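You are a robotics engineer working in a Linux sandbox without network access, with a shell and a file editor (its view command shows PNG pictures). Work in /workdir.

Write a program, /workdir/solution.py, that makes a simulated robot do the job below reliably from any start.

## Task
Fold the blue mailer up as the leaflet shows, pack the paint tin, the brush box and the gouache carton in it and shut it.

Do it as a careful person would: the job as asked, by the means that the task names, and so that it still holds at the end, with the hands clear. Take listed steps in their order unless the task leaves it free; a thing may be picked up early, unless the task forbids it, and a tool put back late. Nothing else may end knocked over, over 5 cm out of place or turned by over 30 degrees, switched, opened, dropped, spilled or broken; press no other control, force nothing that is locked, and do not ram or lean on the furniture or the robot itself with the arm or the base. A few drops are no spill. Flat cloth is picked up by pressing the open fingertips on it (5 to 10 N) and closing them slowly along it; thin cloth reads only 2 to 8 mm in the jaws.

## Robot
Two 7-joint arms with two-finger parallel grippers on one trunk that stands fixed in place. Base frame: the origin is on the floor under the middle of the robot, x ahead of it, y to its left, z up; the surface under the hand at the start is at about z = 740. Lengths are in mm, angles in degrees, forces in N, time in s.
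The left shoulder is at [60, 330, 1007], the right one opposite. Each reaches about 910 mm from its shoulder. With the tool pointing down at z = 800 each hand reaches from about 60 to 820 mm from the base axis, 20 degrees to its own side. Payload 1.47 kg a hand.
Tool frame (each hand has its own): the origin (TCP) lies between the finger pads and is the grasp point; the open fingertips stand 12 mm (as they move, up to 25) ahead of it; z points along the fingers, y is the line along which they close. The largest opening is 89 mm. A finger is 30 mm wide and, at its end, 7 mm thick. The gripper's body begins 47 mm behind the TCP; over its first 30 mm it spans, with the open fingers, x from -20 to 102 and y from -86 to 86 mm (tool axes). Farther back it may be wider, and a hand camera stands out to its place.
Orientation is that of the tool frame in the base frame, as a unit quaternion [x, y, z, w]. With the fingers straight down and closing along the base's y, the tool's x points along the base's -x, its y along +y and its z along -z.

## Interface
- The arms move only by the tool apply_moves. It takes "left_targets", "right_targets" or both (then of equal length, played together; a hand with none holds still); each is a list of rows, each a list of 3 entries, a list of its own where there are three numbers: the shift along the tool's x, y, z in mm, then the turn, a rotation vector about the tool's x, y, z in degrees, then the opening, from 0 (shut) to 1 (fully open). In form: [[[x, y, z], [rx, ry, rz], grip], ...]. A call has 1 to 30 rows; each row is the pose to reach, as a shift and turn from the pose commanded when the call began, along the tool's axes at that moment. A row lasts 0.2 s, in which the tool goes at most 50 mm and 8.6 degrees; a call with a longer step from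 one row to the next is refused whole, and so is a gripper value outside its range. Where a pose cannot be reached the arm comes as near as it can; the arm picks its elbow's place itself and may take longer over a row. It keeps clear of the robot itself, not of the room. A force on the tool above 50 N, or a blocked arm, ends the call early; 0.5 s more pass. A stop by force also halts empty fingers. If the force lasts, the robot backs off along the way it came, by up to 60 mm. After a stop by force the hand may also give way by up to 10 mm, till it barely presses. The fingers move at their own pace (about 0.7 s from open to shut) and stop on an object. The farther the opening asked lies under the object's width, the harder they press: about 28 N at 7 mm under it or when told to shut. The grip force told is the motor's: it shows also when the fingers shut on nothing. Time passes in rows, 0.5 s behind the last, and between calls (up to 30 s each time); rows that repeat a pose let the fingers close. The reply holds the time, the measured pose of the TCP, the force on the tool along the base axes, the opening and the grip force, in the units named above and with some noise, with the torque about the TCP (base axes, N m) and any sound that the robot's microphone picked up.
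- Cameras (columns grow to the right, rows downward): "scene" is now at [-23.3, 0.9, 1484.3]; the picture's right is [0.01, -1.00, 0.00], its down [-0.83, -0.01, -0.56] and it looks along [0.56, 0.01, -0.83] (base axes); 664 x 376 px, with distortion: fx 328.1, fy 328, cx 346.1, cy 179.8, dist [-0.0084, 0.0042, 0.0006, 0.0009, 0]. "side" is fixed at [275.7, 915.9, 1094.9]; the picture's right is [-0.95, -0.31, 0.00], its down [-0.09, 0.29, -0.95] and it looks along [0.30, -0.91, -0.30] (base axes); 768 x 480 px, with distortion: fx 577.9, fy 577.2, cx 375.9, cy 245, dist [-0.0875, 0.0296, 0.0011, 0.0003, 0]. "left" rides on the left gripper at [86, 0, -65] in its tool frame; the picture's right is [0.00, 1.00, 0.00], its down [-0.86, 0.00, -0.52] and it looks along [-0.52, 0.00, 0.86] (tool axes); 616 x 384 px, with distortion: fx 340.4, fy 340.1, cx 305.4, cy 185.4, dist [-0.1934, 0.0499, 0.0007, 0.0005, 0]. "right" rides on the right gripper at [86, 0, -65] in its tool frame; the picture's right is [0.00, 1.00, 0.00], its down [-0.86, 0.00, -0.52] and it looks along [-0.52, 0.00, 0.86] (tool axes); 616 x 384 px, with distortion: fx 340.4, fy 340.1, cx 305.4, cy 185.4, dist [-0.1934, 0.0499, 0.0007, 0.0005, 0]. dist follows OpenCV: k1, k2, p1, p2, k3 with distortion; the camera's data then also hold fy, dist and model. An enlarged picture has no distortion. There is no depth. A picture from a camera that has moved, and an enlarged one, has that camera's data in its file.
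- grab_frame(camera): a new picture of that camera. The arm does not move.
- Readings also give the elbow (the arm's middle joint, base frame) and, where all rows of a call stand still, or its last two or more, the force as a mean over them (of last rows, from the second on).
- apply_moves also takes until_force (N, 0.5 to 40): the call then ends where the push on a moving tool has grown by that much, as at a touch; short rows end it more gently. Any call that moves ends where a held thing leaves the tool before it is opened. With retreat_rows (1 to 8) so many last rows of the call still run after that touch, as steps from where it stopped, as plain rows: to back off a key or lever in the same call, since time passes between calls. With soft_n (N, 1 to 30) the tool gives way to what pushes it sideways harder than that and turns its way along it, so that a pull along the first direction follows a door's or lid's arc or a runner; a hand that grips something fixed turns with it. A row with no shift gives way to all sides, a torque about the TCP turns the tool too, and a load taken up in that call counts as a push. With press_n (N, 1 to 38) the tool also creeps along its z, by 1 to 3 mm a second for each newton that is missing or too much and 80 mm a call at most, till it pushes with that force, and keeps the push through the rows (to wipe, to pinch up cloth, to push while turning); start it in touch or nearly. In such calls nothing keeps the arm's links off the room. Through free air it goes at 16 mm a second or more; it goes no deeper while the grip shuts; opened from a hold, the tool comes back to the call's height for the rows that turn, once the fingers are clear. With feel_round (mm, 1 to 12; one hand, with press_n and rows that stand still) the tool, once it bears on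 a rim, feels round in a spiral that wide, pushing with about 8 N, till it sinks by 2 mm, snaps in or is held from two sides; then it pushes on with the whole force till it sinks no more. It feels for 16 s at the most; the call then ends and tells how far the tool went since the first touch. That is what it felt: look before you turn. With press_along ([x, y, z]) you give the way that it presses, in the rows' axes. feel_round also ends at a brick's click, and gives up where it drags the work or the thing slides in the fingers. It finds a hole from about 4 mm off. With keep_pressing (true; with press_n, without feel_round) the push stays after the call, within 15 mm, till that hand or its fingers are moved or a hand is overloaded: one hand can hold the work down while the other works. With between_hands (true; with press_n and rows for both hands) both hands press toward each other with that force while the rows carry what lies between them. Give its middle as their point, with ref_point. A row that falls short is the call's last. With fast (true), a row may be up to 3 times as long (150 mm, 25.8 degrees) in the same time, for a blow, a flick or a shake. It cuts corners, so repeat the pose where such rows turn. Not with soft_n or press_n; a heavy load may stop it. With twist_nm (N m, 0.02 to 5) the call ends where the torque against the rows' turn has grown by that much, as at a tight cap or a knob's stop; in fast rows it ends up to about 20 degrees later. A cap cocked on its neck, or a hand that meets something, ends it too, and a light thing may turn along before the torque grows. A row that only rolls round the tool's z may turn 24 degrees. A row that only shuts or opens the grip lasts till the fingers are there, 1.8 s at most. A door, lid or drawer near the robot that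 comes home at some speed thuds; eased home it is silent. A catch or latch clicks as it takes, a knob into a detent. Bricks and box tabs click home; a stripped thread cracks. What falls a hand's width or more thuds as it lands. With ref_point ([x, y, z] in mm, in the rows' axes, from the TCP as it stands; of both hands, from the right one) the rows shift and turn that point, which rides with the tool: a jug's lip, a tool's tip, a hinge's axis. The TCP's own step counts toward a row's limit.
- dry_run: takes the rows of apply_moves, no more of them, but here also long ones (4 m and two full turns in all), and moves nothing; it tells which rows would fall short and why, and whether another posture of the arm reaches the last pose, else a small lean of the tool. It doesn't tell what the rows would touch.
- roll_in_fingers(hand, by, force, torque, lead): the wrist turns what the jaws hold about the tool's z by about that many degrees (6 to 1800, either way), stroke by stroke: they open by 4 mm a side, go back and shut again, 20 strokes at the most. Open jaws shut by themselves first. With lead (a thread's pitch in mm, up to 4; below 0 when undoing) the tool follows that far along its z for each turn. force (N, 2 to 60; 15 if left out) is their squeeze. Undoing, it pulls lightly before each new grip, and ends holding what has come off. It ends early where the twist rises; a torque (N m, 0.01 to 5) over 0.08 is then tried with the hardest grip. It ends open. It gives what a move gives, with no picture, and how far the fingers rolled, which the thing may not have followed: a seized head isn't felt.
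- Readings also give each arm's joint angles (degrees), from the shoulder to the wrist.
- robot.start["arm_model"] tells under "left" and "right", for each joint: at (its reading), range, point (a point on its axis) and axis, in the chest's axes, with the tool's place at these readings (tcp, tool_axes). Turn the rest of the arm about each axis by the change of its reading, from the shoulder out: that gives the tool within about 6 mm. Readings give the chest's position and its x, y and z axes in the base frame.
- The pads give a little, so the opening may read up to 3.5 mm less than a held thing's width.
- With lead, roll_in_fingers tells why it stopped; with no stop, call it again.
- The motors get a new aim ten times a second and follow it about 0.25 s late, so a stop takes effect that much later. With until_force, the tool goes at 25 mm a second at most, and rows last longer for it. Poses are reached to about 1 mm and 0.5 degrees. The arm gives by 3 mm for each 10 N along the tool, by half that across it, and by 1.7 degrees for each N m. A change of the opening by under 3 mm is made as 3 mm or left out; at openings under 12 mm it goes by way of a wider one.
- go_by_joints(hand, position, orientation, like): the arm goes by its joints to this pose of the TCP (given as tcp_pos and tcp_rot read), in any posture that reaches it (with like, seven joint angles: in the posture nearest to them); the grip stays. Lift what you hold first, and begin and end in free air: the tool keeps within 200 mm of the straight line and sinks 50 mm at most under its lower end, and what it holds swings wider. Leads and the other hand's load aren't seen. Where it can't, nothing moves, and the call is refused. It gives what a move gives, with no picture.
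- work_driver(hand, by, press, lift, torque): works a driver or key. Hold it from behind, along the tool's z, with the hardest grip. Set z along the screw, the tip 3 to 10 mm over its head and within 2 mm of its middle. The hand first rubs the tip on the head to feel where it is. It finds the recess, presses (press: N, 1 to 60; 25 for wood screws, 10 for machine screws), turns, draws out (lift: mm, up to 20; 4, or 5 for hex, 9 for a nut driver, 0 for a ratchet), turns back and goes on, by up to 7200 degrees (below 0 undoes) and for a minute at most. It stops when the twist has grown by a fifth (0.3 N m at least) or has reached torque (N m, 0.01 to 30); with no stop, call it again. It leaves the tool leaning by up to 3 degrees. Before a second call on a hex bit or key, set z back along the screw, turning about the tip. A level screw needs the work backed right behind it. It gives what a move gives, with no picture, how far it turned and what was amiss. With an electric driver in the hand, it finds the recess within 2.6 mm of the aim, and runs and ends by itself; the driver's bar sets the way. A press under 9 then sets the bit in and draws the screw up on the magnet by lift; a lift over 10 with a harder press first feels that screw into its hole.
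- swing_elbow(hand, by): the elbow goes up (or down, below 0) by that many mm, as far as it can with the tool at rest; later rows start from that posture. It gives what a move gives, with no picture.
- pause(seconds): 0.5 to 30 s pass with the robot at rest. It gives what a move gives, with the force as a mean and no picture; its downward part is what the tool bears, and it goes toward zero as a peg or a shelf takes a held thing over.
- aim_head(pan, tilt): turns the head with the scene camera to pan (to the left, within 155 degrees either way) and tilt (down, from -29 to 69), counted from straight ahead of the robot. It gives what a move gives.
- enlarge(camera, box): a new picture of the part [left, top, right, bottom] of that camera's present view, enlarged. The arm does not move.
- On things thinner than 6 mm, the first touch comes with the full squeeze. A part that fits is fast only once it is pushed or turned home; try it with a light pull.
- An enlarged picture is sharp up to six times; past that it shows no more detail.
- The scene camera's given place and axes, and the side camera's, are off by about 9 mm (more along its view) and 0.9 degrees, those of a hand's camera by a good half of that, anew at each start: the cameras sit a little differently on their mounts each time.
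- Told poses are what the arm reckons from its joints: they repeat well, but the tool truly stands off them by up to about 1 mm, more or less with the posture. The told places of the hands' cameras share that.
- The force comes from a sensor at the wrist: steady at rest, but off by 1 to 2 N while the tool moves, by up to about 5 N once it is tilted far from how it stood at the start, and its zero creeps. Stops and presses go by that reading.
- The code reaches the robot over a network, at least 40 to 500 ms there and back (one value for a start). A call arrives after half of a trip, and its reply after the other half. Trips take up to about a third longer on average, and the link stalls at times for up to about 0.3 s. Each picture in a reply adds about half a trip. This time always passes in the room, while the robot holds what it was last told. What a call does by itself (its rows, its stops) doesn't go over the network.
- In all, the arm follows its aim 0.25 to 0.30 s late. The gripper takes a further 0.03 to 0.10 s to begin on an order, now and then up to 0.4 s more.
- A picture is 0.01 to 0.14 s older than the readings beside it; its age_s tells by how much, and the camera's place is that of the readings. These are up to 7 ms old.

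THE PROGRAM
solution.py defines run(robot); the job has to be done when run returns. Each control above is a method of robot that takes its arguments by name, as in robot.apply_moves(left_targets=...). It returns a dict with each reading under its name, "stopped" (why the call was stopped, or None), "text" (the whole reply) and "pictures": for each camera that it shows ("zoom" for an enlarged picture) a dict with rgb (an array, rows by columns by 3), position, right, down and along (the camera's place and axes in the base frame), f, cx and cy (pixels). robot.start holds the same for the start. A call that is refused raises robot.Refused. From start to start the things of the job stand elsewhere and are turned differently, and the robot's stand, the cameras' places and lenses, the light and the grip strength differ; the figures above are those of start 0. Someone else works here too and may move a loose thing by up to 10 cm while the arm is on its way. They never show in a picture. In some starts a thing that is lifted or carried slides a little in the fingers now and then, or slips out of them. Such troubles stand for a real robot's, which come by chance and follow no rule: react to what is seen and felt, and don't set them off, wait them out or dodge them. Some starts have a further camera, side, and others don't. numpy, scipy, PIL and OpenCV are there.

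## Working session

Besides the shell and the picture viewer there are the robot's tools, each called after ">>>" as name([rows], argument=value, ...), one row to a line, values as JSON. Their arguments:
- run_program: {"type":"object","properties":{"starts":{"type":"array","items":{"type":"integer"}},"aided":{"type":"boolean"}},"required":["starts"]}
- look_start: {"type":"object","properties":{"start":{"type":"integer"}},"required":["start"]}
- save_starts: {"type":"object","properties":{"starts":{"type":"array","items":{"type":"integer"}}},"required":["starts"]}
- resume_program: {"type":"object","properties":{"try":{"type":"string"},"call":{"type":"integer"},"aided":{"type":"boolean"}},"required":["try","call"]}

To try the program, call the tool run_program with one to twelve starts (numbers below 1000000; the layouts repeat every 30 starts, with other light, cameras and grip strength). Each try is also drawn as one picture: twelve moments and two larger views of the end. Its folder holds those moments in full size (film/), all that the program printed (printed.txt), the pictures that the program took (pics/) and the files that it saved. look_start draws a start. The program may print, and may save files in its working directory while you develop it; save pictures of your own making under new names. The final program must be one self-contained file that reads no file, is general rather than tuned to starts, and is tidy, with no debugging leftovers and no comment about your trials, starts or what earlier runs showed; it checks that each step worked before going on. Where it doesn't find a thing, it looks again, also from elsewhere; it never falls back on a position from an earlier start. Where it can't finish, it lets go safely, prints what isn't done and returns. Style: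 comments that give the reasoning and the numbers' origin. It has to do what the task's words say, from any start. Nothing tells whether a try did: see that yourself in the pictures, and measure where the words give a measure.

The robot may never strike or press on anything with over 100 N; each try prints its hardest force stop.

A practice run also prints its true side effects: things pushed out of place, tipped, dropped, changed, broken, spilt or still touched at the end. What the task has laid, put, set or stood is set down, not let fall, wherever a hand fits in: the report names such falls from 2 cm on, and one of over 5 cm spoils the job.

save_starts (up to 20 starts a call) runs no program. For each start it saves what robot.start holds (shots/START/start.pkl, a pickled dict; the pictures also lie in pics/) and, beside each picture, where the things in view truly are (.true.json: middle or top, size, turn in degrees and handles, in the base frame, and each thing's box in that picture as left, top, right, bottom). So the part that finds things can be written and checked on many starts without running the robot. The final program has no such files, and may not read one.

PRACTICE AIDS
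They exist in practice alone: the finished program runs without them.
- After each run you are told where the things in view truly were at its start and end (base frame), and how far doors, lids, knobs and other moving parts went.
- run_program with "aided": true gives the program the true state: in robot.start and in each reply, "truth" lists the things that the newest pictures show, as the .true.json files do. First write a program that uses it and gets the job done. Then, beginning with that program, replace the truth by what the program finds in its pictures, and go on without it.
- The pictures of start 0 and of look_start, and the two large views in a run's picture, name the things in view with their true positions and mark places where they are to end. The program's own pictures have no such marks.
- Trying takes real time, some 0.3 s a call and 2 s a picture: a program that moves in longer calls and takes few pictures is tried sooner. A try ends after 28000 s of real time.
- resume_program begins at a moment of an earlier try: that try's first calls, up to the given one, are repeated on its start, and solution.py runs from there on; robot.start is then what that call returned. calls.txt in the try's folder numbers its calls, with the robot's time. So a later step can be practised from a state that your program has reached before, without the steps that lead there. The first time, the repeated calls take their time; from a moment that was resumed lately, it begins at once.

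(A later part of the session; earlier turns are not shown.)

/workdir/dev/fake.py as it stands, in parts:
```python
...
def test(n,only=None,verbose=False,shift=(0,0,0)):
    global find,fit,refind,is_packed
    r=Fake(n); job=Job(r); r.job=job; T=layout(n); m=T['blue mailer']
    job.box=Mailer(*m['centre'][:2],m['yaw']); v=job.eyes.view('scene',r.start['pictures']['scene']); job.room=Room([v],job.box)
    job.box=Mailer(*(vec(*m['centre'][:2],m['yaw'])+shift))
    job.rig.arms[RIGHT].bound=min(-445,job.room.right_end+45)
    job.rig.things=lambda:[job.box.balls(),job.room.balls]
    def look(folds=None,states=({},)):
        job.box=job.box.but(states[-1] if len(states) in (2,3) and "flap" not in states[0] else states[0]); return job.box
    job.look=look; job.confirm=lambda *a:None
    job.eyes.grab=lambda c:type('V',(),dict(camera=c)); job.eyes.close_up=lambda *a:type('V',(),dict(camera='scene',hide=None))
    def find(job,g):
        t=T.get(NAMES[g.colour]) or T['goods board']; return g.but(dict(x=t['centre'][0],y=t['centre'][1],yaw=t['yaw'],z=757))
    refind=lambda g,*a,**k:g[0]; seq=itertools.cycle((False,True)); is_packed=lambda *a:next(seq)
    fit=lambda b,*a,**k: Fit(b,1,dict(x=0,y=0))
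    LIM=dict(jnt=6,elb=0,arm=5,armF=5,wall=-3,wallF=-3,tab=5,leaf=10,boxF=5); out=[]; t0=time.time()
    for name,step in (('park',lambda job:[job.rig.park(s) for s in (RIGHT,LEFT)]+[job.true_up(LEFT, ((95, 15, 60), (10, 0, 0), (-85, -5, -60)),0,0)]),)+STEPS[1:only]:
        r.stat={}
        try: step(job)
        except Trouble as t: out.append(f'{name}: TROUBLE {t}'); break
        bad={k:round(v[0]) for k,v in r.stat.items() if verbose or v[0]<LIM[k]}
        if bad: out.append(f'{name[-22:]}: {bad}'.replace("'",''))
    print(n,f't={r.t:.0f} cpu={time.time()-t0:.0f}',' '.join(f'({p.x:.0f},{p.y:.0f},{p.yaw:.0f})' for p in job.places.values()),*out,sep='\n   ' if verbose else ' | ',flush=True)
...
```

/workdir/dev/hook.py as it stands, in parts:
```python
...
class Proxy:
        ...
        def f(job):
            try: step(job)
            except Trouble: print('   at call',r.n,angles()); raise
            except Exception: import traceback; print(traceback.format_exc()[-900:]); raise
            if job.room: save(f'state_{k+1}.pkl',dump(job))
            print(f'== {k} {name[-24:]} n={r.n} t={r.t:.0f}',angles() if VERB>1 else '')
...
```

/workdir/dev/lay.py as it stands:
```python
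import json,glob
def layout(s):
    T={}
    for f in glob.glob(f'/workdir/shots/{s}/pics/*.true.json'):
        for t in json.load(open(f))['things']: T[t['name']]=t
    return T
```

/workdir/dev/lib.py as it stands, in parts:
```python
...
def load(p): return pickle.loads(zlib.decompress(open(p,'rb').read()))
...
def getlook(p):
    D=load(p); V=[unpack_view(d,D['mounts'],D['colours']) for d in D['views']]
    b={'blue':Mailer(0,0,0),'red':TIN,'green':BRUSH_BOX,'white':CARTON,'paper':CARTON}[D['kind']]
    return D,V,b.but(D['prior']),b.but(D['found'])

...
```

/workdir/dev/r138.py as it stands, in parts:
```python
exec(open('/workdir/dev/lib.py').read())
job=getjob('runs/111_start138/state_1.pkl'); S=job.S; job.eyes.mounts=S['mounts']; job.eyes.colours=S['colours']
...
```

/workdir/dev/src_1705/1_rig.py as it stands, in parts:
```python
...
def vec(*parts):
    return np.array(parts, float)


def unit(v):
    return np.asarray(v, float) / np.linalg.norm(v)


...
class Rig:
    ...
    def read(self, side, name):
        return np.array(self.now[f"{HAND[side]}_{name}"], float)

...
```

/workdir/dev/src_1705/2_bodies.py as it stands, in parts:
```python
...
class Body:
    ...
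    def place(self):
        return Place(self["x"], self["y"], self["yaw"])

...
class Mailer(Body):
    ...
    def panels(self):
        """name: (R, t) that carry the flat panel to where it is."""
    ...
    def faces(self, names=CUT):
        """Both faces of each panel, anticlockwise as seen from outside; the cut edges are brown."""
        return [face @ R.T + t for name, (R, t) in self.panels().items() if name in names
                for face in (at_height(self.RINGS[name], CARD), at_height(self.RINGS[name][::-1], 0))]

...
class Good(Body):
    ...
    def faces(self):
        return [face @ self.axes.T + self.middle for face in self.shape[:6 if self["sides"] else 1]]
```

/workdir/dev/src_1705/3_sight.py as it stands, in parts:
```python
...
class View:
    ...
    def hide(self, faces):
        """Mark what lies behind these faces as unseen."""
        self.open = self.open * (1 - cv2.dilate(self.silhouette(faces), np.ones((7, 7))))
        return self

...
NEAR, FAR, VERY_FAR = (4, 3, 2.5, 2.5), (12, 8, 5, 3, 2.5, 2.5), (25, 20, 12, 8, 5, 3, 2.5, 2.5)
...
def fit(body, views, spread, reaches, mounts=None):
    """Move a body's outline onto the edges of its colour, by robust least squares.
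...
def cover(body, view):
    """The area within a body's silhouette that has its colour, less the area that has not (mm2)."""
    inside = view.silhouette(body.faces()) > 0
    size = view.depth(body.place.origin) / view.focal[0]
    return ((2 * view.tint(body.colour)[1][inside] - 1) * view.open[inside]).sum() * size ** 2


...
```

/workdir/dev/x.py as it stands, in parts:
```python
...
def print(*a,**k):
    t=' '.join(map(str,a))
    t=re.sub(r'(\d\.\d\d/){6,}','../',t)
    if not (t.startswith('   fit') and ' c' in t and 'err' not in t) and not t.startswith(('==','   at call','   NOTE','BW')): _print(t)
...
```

```bash
cd /workdir; export OMP_NUM_THREADS=1; cat > dev/edgeon.py <<'P'
exec(open('/workdir/dev/lib.py').read())
rows=[]
for p in sorted(sum((glob.glob(f'/workdir/runs/{k}_*/look_*.pkl') for k in sys.argv[1:]),[])):
    D=load(p)
    if D['kind']!='blue' or len(D['views'])>1 or not 40<D['prior']['front']<80: continue
    D,V,prior,found=getlook(p); v=V[0]; m=D['truth']['blue mailer']
    R,t=prior.panels()['front']; c=R@vec(0,-95,1.5)+t; ang=math.degrees(math.asin(unit(v.position-c)@R[:,2]))
    def best(v): return max((fit(prior,[v],D['spread'],r) for r in (NEAR,FAR)),key=lambda f:cover(f.body,v)*(1+f.support/5))
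    a=best(v); v.hide(prior.faces(['front']+[n for n in ('left front ear','right front ear') if abs(prior[n])<20])); b=best(v)
    e=lambda f:(*(vec(f.body['x']-m['centre'][0],f.body['y']-m['centre'][1],0)@prior.place.R)[:2],f.body['yaw']-m['yaw'],f.support*10)
    fresh=m['at']>=D['n']-1; rows.append((*e(a),*e(b)))
    if np.abs(np.subtract(e(a),e(b))[:3]).max()>0.9 or b.support<0.8 or a.support<0.8: print(p[14:],f'{ang:.0f}',vec(*e(a)),vec(*e(b)),'' if fresh else 'old',flush=True)
A=np.array(rows); print(len(A),'mean',A.mean(0),'sd',A.std(0),'min',A.min(0),'max',A.max(0))
P
(python3 dev/edgeon.py 106 111 > /tmp/a.txt 2>&1 & python3 dev/edgeon.py 103 098 > /tmp/b.txt 2>&1; wait); cat /tmp/a.txt /tmp/b.txt
```

```text
106_start96/look_061.pkl 0 [-1.1  1.2  0.3  7.5] [-1.1  1.2  0.3  7.5] 
106_start96/look_062.pkl -6 [-1.1  1.2  0.3  7.2] [-1.1  1.2  0.3  9.5] 
106_start96/look_065.pkl -6 [-1.   1.1  0.3  7.6] [-1.   1.   0.3  9.6] 
106_start97/look_060.pkl 2 [ 0.5 -0.7  0.1 10. ] [ 0.8  0.5  0.3 10. ] 
106_start98/look_060.pkl 4 [ 0.3  1.6 -0.3  8.6] [ 0.3  1.7 -0.3  7.6] 
111_start138/look_053.pkl 1 [ 1.1  1.2 -0.   7.5] [ 1.1  1.1 -0.   9.5] 
111_start138/look_054.pkl -9 [ 1.   4.3 -0.   7.2] [ 1.   1.2 -0.   9.6] 
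111_start138/look_057.pkl -10 [0.8 6.1 0.2 8.3] [ 0.8  1.3 -0.   9.8] 
63 mean [-0.3  1.   0.2  9.3 -0.3  0.9  0.2  9.4] sd [1.2 1.1 0.3 0.7 1.2 0.8 0.3 0.6] min [-3.1 -0.7 -0.3  7.2 -3.1 -0.4 -0.3  7.5] max [ 2.   6.1  0.7 10.   2.   3.   0.6 10. ]
098_start73/look_157.pkl 10 [-1.6  0.1  0.   7.7] [-1.6  0.   0.1  5.7] 
098_start73/look_160.pkl 1 [-2.1  0.  -0.   7.3] [-2.  -0.2  0.1  6.2] 
098_start74/look_056.pkl 16 [ 1.4  1.8 -0.2  6.9] [ 1.4  1.8 -0.2  6.9] 
098_start79/look_059.pkl -19 [-2.2  0.3  0.1  8.8] [-4.7 -2.1 -0.7  9.3] 
098_start79/look_107.pkl 10 [-3.9 -2.2  0.3  7.8] [-3.9 -2.3  0.3  7.4] 
098_start79/look_110.pkl 7 [-3.9 -2.1  0.3  7.1] [-4.  -2.1  0.3  6.5] 
103_start80/look_093.pkl -1 [ 1.4  0.3 -0.4  7.1] [ 1.3 -3.1 -0.4  9.3] 
103_start85/look_057.pkl 6 [ 0.  -0.6 -0.3  6.9] [ 0.1 -0.7 -0.3  6.1] 
103_start91/look_062.pkl 27 [ 0.1 -0.1  0.3  7.4] [ 0.3 -0.2  0.3  6.8] 
114 mean [0.3 0.2 0.2 9.4 0.3 0.1 0.2 9.4] sd [1.2 1.1 0.3 0.7 1.2 1.2 0.4 0.9] min [-3.9 -2.2 -0.5  6.9 -4.7 -3.1 -0.7  5.7] max [ 2.6  3.5  1.3 10.   2.6  3.4  1.3 10. ]
```

```bash
cd /workdir; sed -n 1,420p src/6_pack.py
```

```text
# ----------------------------------------------------------------------------------- packing

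BOARD = 9.0              # the thickness of the board that the goods lie on
BITE = 8.5               # how far the fingertips reach down a good's sides: they thicken above that

# Side by side the goods would leave no room for fingers, so they are stacked in the middle.
TIN = Good("the paint tin", "red", 125, 52, 16, rounding=1.4)
BRUSH_BOX = Good("the brush box", "green", 160, 36, 16)
CARTON = Good("the gouache carton", "white", 90, 26, 17)
GOODS = (TIN, BRUSH_BOX, CARTON)


def opening_way(place, slope=80):
    """The left hand's shut fingers, from before the upright lid to where it lies flat behind."""
    slopes = np.linspace(max(slope + 20, 100), -5, 12)
    return [place.pose(on_lid(s, slope) + (-50, -PAD_HALF, 0), DOWN, vec(0, 1, 0), 0)
            for s, slope in [(210, slopes[0])] + [(150, slope) for slope in slopes]]


def packing_ways(place):
    """The ways at the packing place that come nearest to the arms' limits."""
    yield LEFT, opening_way(place)[::4]
    yield RIGHT, flap_way(place, RIGHT, 33, 0)
    for side in HAND:
        yield side, [*wing_approach(place, side, 33, 0), on_wing_middle(place, side, 28, 90)]
        yield side, [astride(place, side, slope, u, 6) for slope, u in ((35, 190), (35, 61), (125, 61), (101, 220))]
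        yield side, spreading_way(place, side, 99)


PACK_STATION = Station(Place(440, 140, -93), RIGHT, [(-90, 235), (0, 240), (90, 235)], packing_ways)


def open_lid(job):
    """Bend the lid back until it stays at about 40 degrees, clear of the hand that packs."""
    rig = job.rig
    job.hold(PACK_STATION)
    box = job.look({"lid": 15})
    if box.slope > 48:
        poses = opening_way(box.place, box.slope)
        rig.go(LEFT, jaws(0))
        rig.fly(LEFT, *poses[::4])
        rig.go(LEFT, *poses, step=25)
        rig.pause(3)
        rig.go(LEFT, *poses[:3:-2], shifted(poses[3], 50 * UP))
        rig.park(LEFT)
        job.expect({"lid": -52})
    job.leave_wall()
    if job.look({"lid": 12, "flap": 12, "left wing": 10, "right wing": 10}).slope > 52:
        raise Trouble("the lid does not stay open")


def true_up_again(job):
    """The rest of the work is done here, and the right hand's camera is to guide the packing."""
    job.settle(PACK_STATION)
    job.true_up(RIGHT, ((170, 10, 30), (-95, 10, -30), (-10, -10, 0)), job.spread(job.box), FAR)


def bed(good):
    """The height at which a good is to lie in the tray."""
    return CARD + sum(other.height for other in GOODS[:[other.name for other in GOODS].index(good.name)])


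def refind(guesses, views, reach, spread, turns=range(-15, 16, 3)):
    """Fit a good that lies within this reach and these turns of one of the guesses; its sides may
    be in the light or in the shade."""
    fits = []
    for good, sides in itertools.product(guesses, (True, False)):
        good = good.but(dict(sides=sides))
        moved, _ = search(good, views[-1], good["x"] + vec(-reach, reach), good["y"] + vec(-reach, reach),
                          good["yaw"] + np.array(turns))
        fits += [fit(guess, views, spread, (6, 4, 3, 2.5)) for guess in (moved, good)]
    # Of fits that are about as good, the level one is the likeliest.
    good = max(fits, key=lambda found: found.support - math.hypot(found.body["pitch"], found.body["roll"]) / 600).body
    if fit(good, views[-1:], spread, (2.5,)).support < 0.55:       # the newest picture has to show it
        raise Trouble(f"{good.name} is not where it seemed to be")
    return good


def rolled(good):
    """What has fallen may have one long edge up on another good."""
    return [good.but({"roll": roll}) for roll in (0, -28, 28)]


def sight(job, good, wide):
    """Search a wide view for a good, and fit it there or in an enlarged picture."""
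    room, place = job.room, job.box.place
    good = good.but(dict(x=500.0, y=-100.0, z=TABLE + BOARD + good.height / 2, sides=good["sides"] or job.dropped))
    good, _ = search(good, wide, (220, 850), (-500, 500), range(0, 180, 12),
                     lambda points: room.lookup(room.low, points))
    line = good.middle - wide.position

    def lying(w, pitch=0):
        """On the same line of sight, with its foot at this height."""
        z = TABLE + w + (good.height * cos(pitch) + good.length * abs(sin(pitch))) / 2
        x, y, z = wide.position + line * (z - wide.position[2]) / line[2]
        return good.but(dict(x=x, y=y, z=z, pitch=pitch))

    # If that line leads into the tray, it lies there and not on the board.
    inside = (np.abs(place.local(lying(bed(good)).middle)[:2]) < (HALF_U, HALF_V)).all()
    flat = lying(bed(good) if inside else BOARD)
    view = job.eyes.close_up(np.vstack(flat.faces()), 70) if wide.camera == "scene" else wide
    view.hide(job.box.faces(["front", "right outer wall"] if inside and wide.camera == "right" else ["front"]))
    if not job.dropped:
        return refind([flat], [view], 30, PLACE_SPREAD)
    guesses = rolled(flat)
    if (np.abs(place.local(flat.middle)[:2]) < (HALF_U + 100, HALF_V + 100)).all():       # it may lean on a wall
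        guesses += [lying(0, pitch) for pitch in (-60, -40, -20, 20, 40, 60)]
    return refind(guesses, [view], 40, dict(PLACE_SPREAD, pitch=8, roll=8), range(0, 180, 6))


def find(job, good):
    for wide in job.lookouts():
        with suppress(Trouble):
            return sight(job, good, wide)
    raise Trouble(f"{good.name} is not to be seen")


def is_packed(job, good):
    """Whether it lies in the tray, clear of where the wings (u = 90) and the flap come down."""
    corners = job.box.place.local(np.vstack(good.faces()))
    return np.abs(corners[:, 0]).max() < 84.5 and np.abs(corners[:, 1]).max() < 45


class Grasp(namedtuple("Grasp", "facing slant")):
    """Jaws across the middle of a good: the end that the hand's camera faces, and by how much the
    hand is pitched less than the good."""

    def on(self, good, depth=BITE, gap=None):
        """With the fingertips so deep below the good's top."""
        axes = good.but({"pitch": good["pitch"] - self.slant}).axes
        at = good.middle + good.axes[:, 2] * (good.height / 2 - BITE)
        pose = BASE.pose(BASE.local(at), -axes[:, 2], self.facing * axes[:, 0], gap, (0, 0, tip_ahead(good.width)))
        return drawn_back(pose, BITE - depth)

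    def over_tray(self, good, place, turn, w):
        """Holding the good level and lengthwise, with its underside at w."""
        return self.on(good.but(dict(x=place.x, y=place.y, z=TABLE + w + good.height / 2,
                                     yaw=place.yaw + turn, pitch=0, roll=0)))


def close_in(job, good, grasp):
    """Bring the open jaws just over a good, guided by the hand's camera, which is the truer one.

    Its two pictures give the height as well, and the last shows that the good is still there.
    """
    views, spread = [], dict(x=8, y=8, yaw=4, z=6)
    if job.dropped:
        spread = dict(PLACE_SPREAD, z=15, pitch=10, roll=10)
    for height, reach in ((75, 30), (14, 8)):
        job.rig.go(RIGHT, grasp.on(good, -height, good.width + 24), STAY, step=25)
        views.append(job.eyes.grab("right"))
        good = refind(rolled(good) if job.dropped else [good], views, reach, spread)
    job.rig.go(RIGHT, grasp.on(good, -8, good.width + 12), STAY, STAY, step=15)
    return good


def slide_clear(rig, good, grasp, unloaded):
    """The hand has come down on a neighbour or a wall, and the torque tells on which side.

    Under 6 N, shut fingertips hold a good's top better than the board holds its foot.
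    """
    rig.go(RIGHT, drawn_back(rig.told[RIGHT], -3), STAY, STAY, step=2)
    force, moment = rig.wrench(RIGHT) - unloaded
    away = 16 * unit(np.cross(moment, force) * (1, 1, 0))
    rig.go(RIGHT, grasp.on(good, -15), jaws(0), step=15)
    rig.touch(RIGHT, grasp.on(good, 12))
    pressed = drawn_back(rig.told[RIGHT], -3.5)
    slid = shifted(pressed, away)
    rig.go(RIGHT, pressed, STAY, slid, STAY, drawn_back(slid, 12), step=3)
    return good.but(dict(x=good["x"] + away[0], y=good["y"] + away[1]))


def pick_up(job, good):
    """Grip a good.  Returns the function that gives the hand's pose over the tray."""
    rig, place = job.rig, job.box.place

    def way(grasp, turn):
        return ([grasp.on(good, depth) for depth in (-75, BITE, -90)]
                + [grasp.over_tray(good, place, turn, w) for w in (100, 0)])

    def merit(option):
        # Little turning is best, and the camera has to stay above the tray's rim.
        poses = way(*option)
        lowest = min((pose.p + pose.R @ HAND_CAMERA)[2] for pose in poses) - TABLE
        return (rig.plan(RIGHT, poses).score - np.linalg.norm(turn_of(poses[0].R.T @ poses[-1].R)) / 20
                - abs(option[0].slant) / 5 - max(0, RIM + 22 - lowest))

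    # The arm cannot follow every lean; then it takes over a part of it when it sets the good down.
    slants = {0, np.clip(good["pitch"] / 2, -22, 22)}
    grasp, turn = max(itertools.product(itertools.starmap(Grasp, itertools.product((1, -1), slants)), (0, 180)),
                      key=merit)
    rig.go(RIGHT, jaws(good.width + 24))
    rig.fly(RIGHT, *way(grasp, turn))
    for _ in range(3):
        good = close_in(job, good, grasp)
        unloaded, goal = rig.wrench(RIGHT), grasp.on(good)
        rig.go(RIGHT, goal, step=5, until_force=5)
        if (goal.p - rig.measured(RIGHT).p) @ goal.R[:, 2] < 3:
            rig.grip(RIGHT, good.name, good.width, good.width - 5)
            return partial(grasp.over_tray, good, place, turn)
        good = slide_clear(rig, good, grasp, unloaded)
    raise Trouble(f"the fingers find no room beside {good.name}")


def pack(job, good):
    """Set a good in the middle of the tray, on the ones before it."""
    rig = job.rig
    job.settle(PACK_STATION)
    found, place = find(job, good), job.box.place
    if is_packed(job, found) and not job.dropped:        # what fell in is taken up again and set down
        return
    above = pick_up(job, found)
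    job.dropped = False
    taken, high = rig.told[RIGHT]._replace(gap=None), above(RIM + 12)
    way = [shifted(taken, UP * (high.p[2] - taken.p[2]))]
    # It comes in from the side, clear of the wings; if it slips there, it falls in line with the rest.
    aside = place.local(taken.p)[0]
    if abs(aside) > HALF_U:
        way.append(shifted(high, place.R[:, 0] * math.copysign(max(abs(aside) - 100, 230), aside)))
    try:
        rig.go(RIGHT, *way, high, STAY, step=30)
        job.confirm(place)
        rig.go(RIGHT, above(bed(good) - 5), step=4, until_force=4)
        if rig.measured(RIGHT).p[2] > above(bed(good) + 15).p[2]:
            raise Trouble(f"{good.name} caught on something")
    except Trouble:
        job.dropped = RIGHT not in rig.holds
        if not job.dropped:                      # back to where it came from
            rig.go(RIGHT, rig.told[RIGHT]._replace(p=vec(*rig.told[RIGHT].p[:2], high.p[2])), *way[::-1],
                   shifted(taken, 15 * UP), step=25)
            rig.go(RIGHT, shifted(taken, 5 * DOWN), step=4, until_force=4)
            rig.release(RIGHT, good.width + 8)
        raise
    rig.release(RIGHT, good.width + 4)
    rig.go(RIGHT, above(bed(good) + 15), step=8)
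    rig.go(RIGHT, above(130))
    rig.park(RIGHT)
    job.look()
    if not is_packed(job, find(job, good)):
        raise Trouble(f"{good.name} does not lie as it should")


# ---------------------------------------------------------------------------------- shutting

def on_flap_corner(place, side, slope, fold, gap=None):
    along = lid_axes(slope + fold)[0]
    return place.pose(on_lid(LID, slope) + 30 * along + (62 * side, 0, 0),
                      vec(-side * cos(24), 0, 0) - along * sin(24), -along, gap)


def flap_way(place, side, slope, fold):
    """In to a corner of the tuck flap from a little above its plane, and round with it."""
    far, on = (on_flap_corner(place, side, slope, max(fold, least), 45) for least in (18, 7))
    return [drawn_back(far, 100), drawn_back(on, 55), on] + [on_flap_corner(place, side, slope, f) for f in (60, 120)]


def on_wing_middle(place, side, slope, fold, gap=None):
    return on_wing(place, side, on_lid(71, slope), slope, fold, 25, 18, 1, gap)


def wing_approach(place, side, slope, fold):
    """In to a wing from a little above its plane, where the arm is far less stretched."""
    far, on = (on_wing_middle(place, side, slope, max(fold, least), 45) for least in (20, 7))
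    return [drawn_back(far, 90), drawn_back(on, 55), on]


def astride(place, side, slope, u, height, spare=4):
    """One finger sweeps a wing, this high over the lid; the other lies behind the lid as an anvil."""
    along, inward = lid_axes(slope)
    gap = height + CARD + spare
    return place.pose(on_lid(71, slope) + (gap / 2 - MID - spare) * inward + (side * u, 0, 0),
                      vec(-side, 0, 0), -along, gap, (0, 0, tip_ahead(gap)))


def fold_flap(job):
    """Pinch a corner of the tuck flap and fold it to 120 degrees; it stays at about 70."""
    rig = job.rig
    box = job.settle(PACK_STATION, {"lid": 8, "flap": 12}, ({"flap": 0}, {"flap": 60}))
    if box["flap"] > 58:
        return
    place, slope = box.place, box.slope
    ways = {side: flap_way(place, side, slope, box["flap"]) for side in (RIGHT, LEFT)}
    side = max(ways, key=lambda side: min(8, rig.plan(side, ways[side]).score))
    pinch = partial(on_flap_corner, place, side, slope)
    rig.fly(side, *ways[side])
    rig.go(side, ways[side][1], step=25)
    job.confirm(place)
    rig.go(side, ways[side][2], STAY, step=25)
    rig.grip(side, "the tuck flap", CARD)
    rig.go(side, *(pinch(fold) for fold in np.linspace(box["flap"], 120, 13)[1:]), *wait(6), turn=5)
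    rig.go(side, *(pinch(fold) for fold in range(110, 69, -10)), turn=5)
    rig.release(side, 35)
    rig.go(side, drawn_back(rig.told[side], 100))
    rig.park(side)
    job.expect({"flap": 69})
    if job.look({"lid": 8, "flap": 15})["flap"] < 58:
        raise Trouble(f"the tuck flap stands at {job.box['flap']:.0f} degrees only")


def spreading_way(place, side, slope):
    """Clear of a wing, round it as it stands at 113 degrees, and with it at 87."""
    pose = on_wing(place, side, on_lid(62, slope), slope, 78, 40, 48, -1, 45)
    behind, pulled = (shifted(pose, place.R @ (side * (9.2 + 59 * cos(fold)), 0, 0)) for fold in (113, 87))
    return [drawn_back(behind, 80), behind, pulled]


def spread_wings(job):
    """Bend both wings back to square: there is only 10 mm between the brush box and the walls.

    The hands pull against each other, each with its inner finger behind a wing's edge.
    """
    rig = job.rig
    ways = {side: spreading_way(job.box.place, side, job.box.slope) for side in HAND}
    for side in HAND:
        rig.fly(side, *ways[side])
    rig.move({side: [way[1], STAY] for side, way in ways.items()}, step=20)
    rig.move({side: [way[2], *wait(0.6), way[1]] for side, way in ways.items()}, step=6)
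    rig.move({side: [way[0]] for side, way in ways.items()}, step=20)
    job.expect({"left wing": 88, "right wing": 88})


def crease_wings(job):
    """Fold both wings flat on the lid, so that they stay a little past square, and raise the lid.

    One hand or the other always has hold of the lid, for the tray would slide away from a push.
    """
    rig, box = job.rig, job.box
    place, slope = box.place, box.slope
    low = 28 if slope < 55 else slope            # leaves the hands most room over the tray

    def pinch(side, fold, slope=slope):
        return on_wing_middle(place, side, slope, fold)

    def sweeping(side, slope=slope):
        # The anvil must not slide under load, or it curls up: so the hand first goes all the way
        # in, on the wing's arc, and only then shuts.
        at = partial(astride, place, side, slope)
        return ([at(135, 38)] + [at(WING_U + 46 * cos(fold), 46 * sin(fold) - 1) for fold in range(70, 131, 15)]
                + [at(61, height, 0) for height in (30, 24, 18, 12)])

    def flat(side, slope):
        return astride(place, side, slope, 61, 6, 0)._replace(gap=0)

    coming, turning = {}, {}
    for side, fold in zip(HAND, wings_of(box)):
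        coming[side] = wing_approach(place, side, slope, fold)
        turning[side] = [pinch(side, more, low) for more in np.linspace(fold, 90, 10)[1:]]
        rig.fly(side, *coming[side], *turning[side][2::3])
    rig.move({side: [coming[side][1]] for side in HAND}, step=25)
    job.confirm(place)
    rig.move({side: [coming[side][2], STAY] for side in HAND}, step=25)
    rig.move({side: [jaws(0)] for side in HAND})
    for side in HAND:
        rig.grip(side, "the lid's wing", CARD)
    # A first fold leaves the wings at 50 degrees, which the open jaws can span.
    job.expect({"left wing": 50, "right wing": 50})
    rig.move({side: turning[side] + wait(2) for side in HAND}, turn=5)
    rig.move({side: [pinch(side, fold, low) for fold in (80, 70, 60)] + [pinch(side, 50)] for side in HAND}, turn=5)
    for side in (RIGHT, LEFT):
        rig.release(side, 30)
        rig.go(side, drawn_back(rig.told[side], 70))
        rig.fly(side, astride(place, side, slope, 190, 38), *(flat(side, s) for s in (slope, 80, 125)))
        rig.go(side, sweeping(side)[0], step=20)
        rig.go(side, *sweeping(side), STAY, flat(side, slope), step=7)
        job.expect({f"{HAND[side]} wing": 103})
        rig.grip(side, "the wing flat on the lid", 2 * CARD)
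    # Taken on to 125 degrees, the lid stays about upright.
    job.expect({"lid": 9})
    rig.move({side: [flat(side, s) for s in np.linspace(slope, 125, 12)] + wait(4) for side in HAND}, turn=5)
    rig.move({side: [flat(side, s) for s in np.linspace(125, 101, 4)] for side in HAND}, turn=5)
    for side in (LEFT, RIGHT):
        rig.holds.pop(side)
        rig.go(side, *sweeping(side, 101)[::-1], step=8)
        rig.go(side, astride(place, side, 101, 220, 38))


def wings_of(box):
    return box["left wing"], box["right wing"]


def fold_wings(job):
    """Leave the lid upright and its wings square, so that they pass between goods and walls."""
    box = job.settle(PACK_STATION, {"lid": 8, "left wing": 20, "right wing": 20})
    if box.slope < 75 or min(wings_of(box)) < 78:
        crease_wings(job)
    spread_wings(job)
    job.rig.park_both()
    if min(wings_of(job.look({"lid": 8, "flap": 8, "left wing": 12, "right wing": 12}))) < 78:
        raise Trouble("a wing would not clear its side wall")


def shut_lid(job):
    """Bring the lid down with one finger on it and one on the flap, which steers the flap inside."""
    rig = job.rig
    box = job.settle(PACK_STATION, {"lid": 8, "flap": 8}, [{"lid": lid} for lid in (9, 35, 60, 85)])
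    place, gap = box.place, 58

    def steadying(u, w):
        return place.pose((-u, -15, w), vec(sin(20), 0, -cos(20)), vec(-1, 0, 0), 0, (-PAD_HALF, 0, TIP))

    def on_flap(slope, fold, r):
        along, inward = lid_axes(slope + fold)
        return place.pose(on_lid(LID, slope) + r * along - MID * inward + (15, gap / 2, 0), DOWN, vec(1, 0, 0),
                          gap, (0, 0, tip_ahead(gap)))

    def on_top(slope, s, deeper=0):
        return place.pose(on_lid(s, slope) - MID * lid_axes(slope)[1] + (15, -gap / 2, -deeper), DOWN,
                          vec(1, 0, 0), gap, (0, 0, tip_ahead(gap)))

    rig.go(LEFT, jaws(0))
    rig.fly(LEFT, steadying(220, 150), steadying(97, 70))
    rig.go(LEFT, steadying(130, 100))
    job.confirm(place)
    rig.go(LEFT, steadying(97, 84), STAY)
    unloaded = rig.read(LEFT, "force")
    rig.touch(LEFT, steadying(97, 55))
    rig.exert({LEFT: unloaded + 13 * UP})
    # The lid's slope, the flap's fold, and where the finger bears on it: the flap's tip passes
```

```bash
cd /workdir; ls; cat dev/mk.sh; cat dev/ed.py; cat dev/r138.py; wc -l src/*
```

```text
__pycache__
dev
pics
runs
shots
solution.py
src
start0
view
#!/bin/bash
# mk.sh                      pure program
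# mk.sh dev "PY" [state]     with hook; PY = extra python; state = runs/X/state_K.pkl
cd /workdir
cat src/[0-9]_*.py > solution.py
if [ $# -gt 0 ]; then cat dev/hook.py >> solution.py
  if [ -n "$3" ]; then python3 - "$3" >> solution.py <<'P'
import sys,base64,re,zlib,pickle
b=open(sys.argv[1],'rb').read(); S=zlib.decompress(b)
print("FIRST=%s; STATE=%r"%(re.search(r'state_(\d+)',sys.argv[1]).group(1),base64.b64encode(zlib.compress(S,9)).decode()))
print('resume at call',pickle.loads(S)['n'],file=sys.stderr)
P
  fi
  if [ -f "$2" ]; then cat "$2" >> solution.py; else echo -e "$2" >> solution.py; fi
fi
python3 -m py_compile solution.py
def sub(f,a,b):
    f='/workdir/src/'+f if '/' not in f else f
    s=open(f).read(); assert s.count(a)==1,(f,a,s.count(a)); open(f,'w').write(s.replace(a,b))
def cut(f,a,b,new):
    f='/workdir/src/'+f if '/' not in f else f
    s=open(f).read(); assert s.count(a)==1,(f,a,s.count(a)); i=s.index(a); j=s.index(b,i+1) if b else len(s); open(f,'w').write(s[:i]+new+s[j:])
exec(open('/workdir/dev/lib.py').read())
job=getjob('runs/111_start138/state_1.pkl'); S=job.S; job.eyes.mounts=S['mounts']; job.eyes.colours=S['colours']
parked={k:v for k,v in job.rig.now.items()}
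def pic(n):
    d=json.load(open(f'runs/110_start138/pics/{n:03d}_zoom.json')); d['rgb']=np.array(Image.open(f'runs/110_start138/pics/{n:03d}_zoom.png').convert('RGB')); return d
def use(n): job.eyes.close_up=lambda *a: job.eyes.view('scene',pic(n))
def show(t,b,s=''): print(t,f"({b['x']:.1f},{b['y']:.1f},{b['yaw']:.1f})",{k:round(b[k],1) for k in b.CREASES if b[k]},s)
_m=job.match; last=[]
def m(*a): r=_m(*a); last[:]=[r[1]]; return r
job.match=m
job.expect({'front':58}); use(68); show('68',job.look({'front':20}),last[0].support)
folds = {"back": 10, "lid": 10, "left wing": 15}
states = [{"back": back, "lid": lid, "left back ear": ears, "right back ear": ears} for back, lid, ears in ((0, 0, 0), (42, 28, 0), (80, -4, -5), (86, -14, -26))]
for a,b in ((69,73),(79,83),(89,93),(98,102),(108,112),(117,121)):
    job.rig.now=dict(parked); use(a); show(a,job.look(folds,states),last[0].support); place=job.box.place
    way=job.taking(Hold(RIGHT,job.place_for(BACK_STATION))); arm=job.rig.arms[RIGHT]; q=arm.follow(job.rig.plan(RIGHT,way).postures[0],way[:2])[-1]
    job.rig.now.update({'right_joint angles':q,'right_opening':60}); use(b)
    try: job.confirm(place); r='ok'
    except Trouble: r='MOVED'
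    show(f'   {b} {r}',last[0].body,last[0].support)
   506 src/1_rig.py
   151 src/2_bodies.py
   383 src/3_sight.py
   313 src/4_job.py
   416 src/5_fold.py
   476 src/6_pack.py
  2245 total
```

```bash
cd /workdir; cat src/4_job.py
```

```text
# --------------------------------------------------------------------- keeping track of the work

PLACE_SPREAD = dict(x=15, y=15, yaw=6)

# Where the mailer is to lie for a piece of work: the place that suits the arms best, the side of
# the hand that holds it, the points (u, v) that the work comes low over, and a function that
# gives the work's ways at a place, each with the side of its hand.
Station = namedtuple("Station", "wish holder low ways")


class Hold(namedtuple("Hold", "side place facing", defaults=[LEFT])):
    """A hand on the front wall, near its own end of it; facing is its camera's side."""

    def pose(self, angle=90, r=46, gap=None, lift=0):
        """With the wall folded by that angle, and the fingertips r from its crease."""
        out = vec(0, -cos(angle), sin(angle))
        return self.place.pose(vec(68 * self.side, -HALF_V, MID + lift) + r * out, -out,
                               vec(self.facing, 0, 0), gap)

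    def approach(self, angle):
        near = self.pose(angle, 95, 60)
        return [shifted(near, 40 * UP), near, self.pose(angle, 43, 60)]


class Job:
    """What is known of the mailer and the room, and which hand holds the mailer."""

    def __init__(self, robot):
        self.rig = Rig(robot)
        self.eyes = Eyes(self.rig)
        self.box = self.room = self.held = None
        self.locked = set()              # the sides whose walls are locked
        self.places = {}                 # the place chosen for each station
        self.margin = 8                  # the score that the arms' ways are to have there
        self.lifter = None               # the hand that last tried to lift the front wall's edge
        self.dropped = False             # whether the good in hand slipped out of the fingers
        self.failures = 0                # of the present step

    @property
    def front_at_rest(self):
        """The head camera sees the front wall edge on, so its angle is better known than seen."""
        return 90 if self.locked else 58

    @property
    def fast(self):
        """The creases that the locked side walls hold square."""
        return {name: 90 for side in self.locked for name in Mailer.CREASES
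                if name == "front" or name.startswith(HAND[side]) and "wing" not in name}

    def spread(self, box):
        """What may change between two looks: the place, and folded creases, which creep."""
        return {**PLACE_SPREAD, **{name: 4 for name in Mailer.CREASES if box[name] and name not in self.fast}}

    def expect(self, folds):
        self.box = self.box.but(folds)

    def match(self, box, folds, states):
        """Fit the mailer to a new picture.  It is in one of these states (sets of folds); the
        folds given, each with its spread, are in doubt and are sought widely.

        Returns the fit's merit and the fit.
        """
        view = self.eyes.close_up(np.vstack([box.but(state).outline() for state in states]))
        view.ignore(self.room.lookup(self.room.blue, view.on_table()))
        guess = max((scan(box.but(state), view, folds) for state in states), key=partial(cover, view=view))
        # A far search can latch on to a panel's cut edge, and a near one can fall short.
        fits = [fit(guess, [view], {**self.spread(guess), **folds}, reaches) for reaches in (NEAR, FAR)]
        return max(((cover(found.body, view) * (1 + found.support / 5), found) for found in fits), key=first)

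    def look(self, folds=None, states=({},)):
        """Bring the model up to date, and return it."""
        folds, box = folds or {}, self.box.but(self.fast)
        best = self.match(box, folds, states)
        if best[1].support < 0.7:        # it has been moved, or a panel has been bent
            wide, moved = self.eyes.grab("scene"), box
            for reach, turn in ((200, 60), (40, 10)):
                moved, _ = search(moved, wide, moved["x"] + vec(-reach, reach), moved["y"] + vec(-reach, reach),
                                  moved["yaw"] + np.linspace(-turn, turn, 13))
            best = max(best, self.match(moved, folds, states), key=first)
        if best[1].support < 0.7:
            loose = {name: 12 for name in Mailer.CREASES if name not in self.fast}
            best = max(best, self.match(box.at(best[1].body.place), {**loose, **folds}, states), key=first)
        if best[1].support < 0.62:
            raise Trouble("the mailer does not look as it should")
        self.box = best[1].body
        return self.box

    def lookouts(self):
        """Wide views of the table, for as long as more are asked for: the head's, and the right
        hand's from above.  After two failures the head's comes last, since it may have misled."""
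        order = [None, (470, -250), (470, 100), (650, -100)]
        for target in order if self.failures < 2 else order[1:] + order[:1]:
            if target:
                self.rig.fly(RIGHT, viewpoint(vec(*target, TABLE), -135, 0, 400))
                self.rig.pause(0.5)
            view = self.eyes.grab("right" if target else "scene")
            self.rig.park(RIGHT)
            yield view

    def true_up(self, side, looks, spread, reaches):
        """Use the mailer, a large target of known size, to find how the head's camera and one
        hand's sit on their mounts.  Returns a wide view with that arm out of its parking place.

        A camera's offset shows when its hand turns, and its skew when the hand shifts or leans.
        """
        rig, eyes = self.rig, self.eyes
        views = [eyes.close_up(self.box.outline())]
        for azimuth, lean, aside in looks:
            for distance in (380, 330, 280):
                pose = viewpoint(self.box.place.world((0, 40, 0)) + (0, aside, 0), azimuth, lean, distance)
                if rig.plan(side, [pose]).score > 0:
                    rig.fly(side, pose)
                    rig.pause(0.5)
                    views.append(eyes.grab(HAND[side]))
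                    break
        wide = eyes.grab("scene")
        rig.park(side)
        mounts = {view.camera: eyes.mounts[view.camera] for view in views}
        found = fit(self.box, views, spread, reaches, mounts)
        if found.support < 0.75 or max(found.doubt["x"], found.doubt["y"]) > 2:
            raise Trouble("the cameras disagree about the mailer")
        eyes.mounts.update(mounts)
        self.box = found.body
        return wide

    def confirm(self, place, slack=5):
        """A last look before a contact, since someone may have moved the mailer meanwhile.

        The arms hide much of it by then, so it is enough that half of the rest is where it was.
        """
        _, found = self.match(self.box, {}, ({},))
        if found.support < 0.55 or (found.body.place.apart(place) > (slack, slack / 2)).any():
            raise Trouble("the mailer has been moved")
        self.box = found.body

    def room_at(self, place, shape):
        """How far points (u, v, w) of the mailer keep from other things and from the robot's
        stand, and its base from the table's edge."""
        points = place.world(shape)
        base = place.world([(u, v, 0) for u in (-HALF_U, HALF_U) for v in (-HALF_V, HALF_V)])
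        return min(self.room.lookup(self.room.free, points).min(), points[:, 0].min() - 175,
                   self.room.lookup(self.room.inside, base).min() + 15)

    def shape(self):
        return self.box.place.local(self.box.outline())

    def choose_place(self, station):
        """The place nearest to the wished one with room round it and in the arms' joints."""
        wish, holder, low, ways = station
        shape, arms = np.vstack([self.shape(), at_height(low, 0)]), self.rig.arms
        places = [Place(wish.x + dx, wish.y + dy, wish.yaw + turn) for dx in range(-120, 121, 15)
                  for dy in range(-90, 121, 30) for turn in (-14, -7, 0, 7, 14)]
        costs = [place.apart(wish) @ vec(1, 5) + 15 * max(0, 25 - self.room_at(place, shape)) for place in places]
        best = (np.inf, wish)
        for i in np.argsort(costs)[:25]:
            if costs[i] < best[0]:
                hold = Hold(holder, places[i])
                holding = arms[holder].plan(hold.approach(68) + [hold.pose()])
                if holding.postures is None:
                    continue
                balls = arms[holder].balls(holding.postures[-1], 0)
                scores = [holding.score] + [arms[side].plan(way, None if side == holder else balls).score
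                                            for side, way in ways(places[i])]
                best = min(best, (costs[i] + 15 * max(0, self.margin - min(scores)), places[i]), key=first)
        return best[1]

    def place_for(self, station):
        if station.wish not in self.places:
            self.places[station.wish] = self.choose_place(station)
        return self.places[station.wish]

    def path(self, goal):
        """Places on the way to a goal, bent aside so that the mailer brushes nothing."""
        here, shape = self.box.place, self.shape()
        start = vec(here.x, here.y, here.yaw)
        change = vec(goal.x - here.x, goal.y - here.y, wrap(goal.yaw - here.yaw))

        def places(bend):
            return [Place(*(start + change * t + 4 * t * (1 - t) * vec(*bend)))
                    for t in np.linspace(0, 1, 13)]

        def cost(bend):
            tight = [max(0, 20 - self.room_at(place, shape)) for place in places(bend)]
            return np.linalg.norm(bend) + 10 * sum(tight)

        return places(min(itertools.product((0, -30, -60, -90), (0, -40, 40, 80), (0, -15, 15)), key=cost))

    def carrying(self, hold):
        """The way of a hand that slides the mailer to its place, with the front a little raised."""
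        angle = min(self.front_at_rest + 20, 90)
        return [hold._replace(place=place).pose(angle, 49) for place in self.path(hold.place)] + [hold.pose()]

    def taking(self, hold):
        """The way of a hand to the front wall, and on with it."""
        here = hold._replace(place=self.box.place)
        return here.approach(min(self.front_at_rest + 13, 90)) + self.carrying(hold)

    def hold(self, station, folds=None, states=({},)):
        """Have the mailer at a station, held by its upright front wall.  The folds and states are
        those that an earlier try may have left it in."""
        rig, hold = self.rig, Hold(station.holder, self.place_for(station))
        if self.held and self.held.side != hold.side:
            # The mailer changes hands where the new one is to hold it, if the old one gets there.
            side, bring = self.held.side, self.held._replace(place=hold.place)
            postures = rig.arms[side].follow(rig.read(side, "joint angles"), self.carrying(bring))
            if postures is not None and rig.arms[side].rate(postures) > 0:
                self.carry(bring)
            self.leave_wall()
        if self.held:
            if self.held != hold:
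                self.carry(hold)
            return
        self.look(folds, states)
        if rig.plan(hold.side, self.taking(hold)).score < 0:       # then the other hand brings it
            self.take_wall(max((Hold(-hold.side, hold.place, facing) for facing in HAND),
                               key=lambda other: rig.plan(other.side, self.taking(other)).score))
            self.leave_wall()
            self.look()
        self.take_wall(hold)

    def take_wall(self, hold):
        rig, side, place = self.rig, hold.side, self.box.place
        way = self.taking(hold)
        rig.park(-side)
        rig.fly(side, *way)
        rig.go(side, way[1])
        self.confirm(place)
        rig.go(side, way[2], STAY, step=20)
        rig.grip(side, "the front wall", CARD)
        self.carry(hold)

    def carry(self, hold):
        self.rig.park(-hold.side)
        way = self.carrying(hold)
        self.held = None
        self.rig.go(hold.side, *way, step=25, turn=6)
        self.held = hold
        self.box = self.box.at(hold.place).but({"front": 90})
        self.confirm(hold.place, 12)             # it may have shifted a little in the fingers

    def leave_wall(self):
        """Ease the wall back to where it rests, so that it does not flick the mailer, and let go."""
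        hold, self.held = self.held, None
        above, near, on = hold.approach(min(self.front_at_rest + 13, 90))
        self.rig.go(hold.side, on._replace(gap=None), turn=6)
        self.rig.release(hold.side, 60)
        self.rig.go(hold.side, near, above)
        self.expect({"front": self.front_at_rest})
        self.rig.park(hold.side)

    def settle(self, station, folds=None, states=({},)):
        """Look at the finished tray, and slide it back to its station if it is off it."""
        box, goal = self.look(folds, states), self.place_for(station)
        if (box.place.apart(goal) > (12, 3)).any() and box.slope < 110:       # else the lid is in the way
            self.slide(goal)
            self.look(folds)
        return self.box

    def slide(self, goal):
        """Slide the tray by a side wall.  The hand leans to the front, clear of an upright lid."""
        rig, start = self.rig, self.box.place

        def on_wall(place, side, w, gap=None):
            return place.pose((99 * side, -24, w), vec(0, sin(30), -cos(30)), vec(0, -1, 0), gap)

        path = self.path(goal)
        ways = {side: [drawn_back(on_wall(start, side, 52, 36), back) for back in (110, 50, 0)]
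                + [on_wall(place, side, 54) for place in path] + [on_wall(goal, side, 52)] for side in HAND}
        side = max(ways, key=lambda side: rig.plan(side, ways[side]).score)
        way = ways[side]
        rig.go(side, jaws(36))
        rig.fly(side, *way)
        rig.go(side, way[1])
        self.confirm(start)
        rig.go(side, way[2], STAY, step=20)
        rig.grip(side, "the side wall", SIDE_WALL, 3)
        rig.go(side, *way[3:], STAY, step=20, turn=5)
        self.box = self.box.at(goal)
        rig.release(side, 36)
        rig.go(side, drawn_back(rig.told[side], 110))
        rig.park(side)

    def make_room(self):
        """After an arm fell short: have the places chosen anew, with more to spare."""
        self.places.clear()
        self.margin += 4

    def let_go(self):
        """After trouble: open the hands, draw them back along their fingers, and park them."""
        rig = self.rig

        def withdraw(side):
            if self.held and self.held.side == side and side in rig.holds:
                self.leave_wall()
            elif rig.spot(side)[2] < TABLE + 220 and not rig.parked(side):
                empty = rig.opening(side) < 1.2
                rig.release(side, 0 if empty else min(rig.opening(side) + 25, FULL))
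                rig.ease_off(side, -70 * rig.told[side].R[:, 2])

        def rise(side):
            if rig.spot(side)[2] < TABLE + 220 and not rig.parked(side):
                rig.ease_off(side, 40 * UP)

        holder = self.held.side if self.held else LEFT
        for side, action in (*itertools.product((-holder, holder), (withdraw, rise)),
                             (-holder, rig.park), (holder, rig.park), (-holder, rig.park)):
            try:
                action(side)
            except Trouble as trouble:
                print(f"While letting go: {trouble}")
        self.held = None
```

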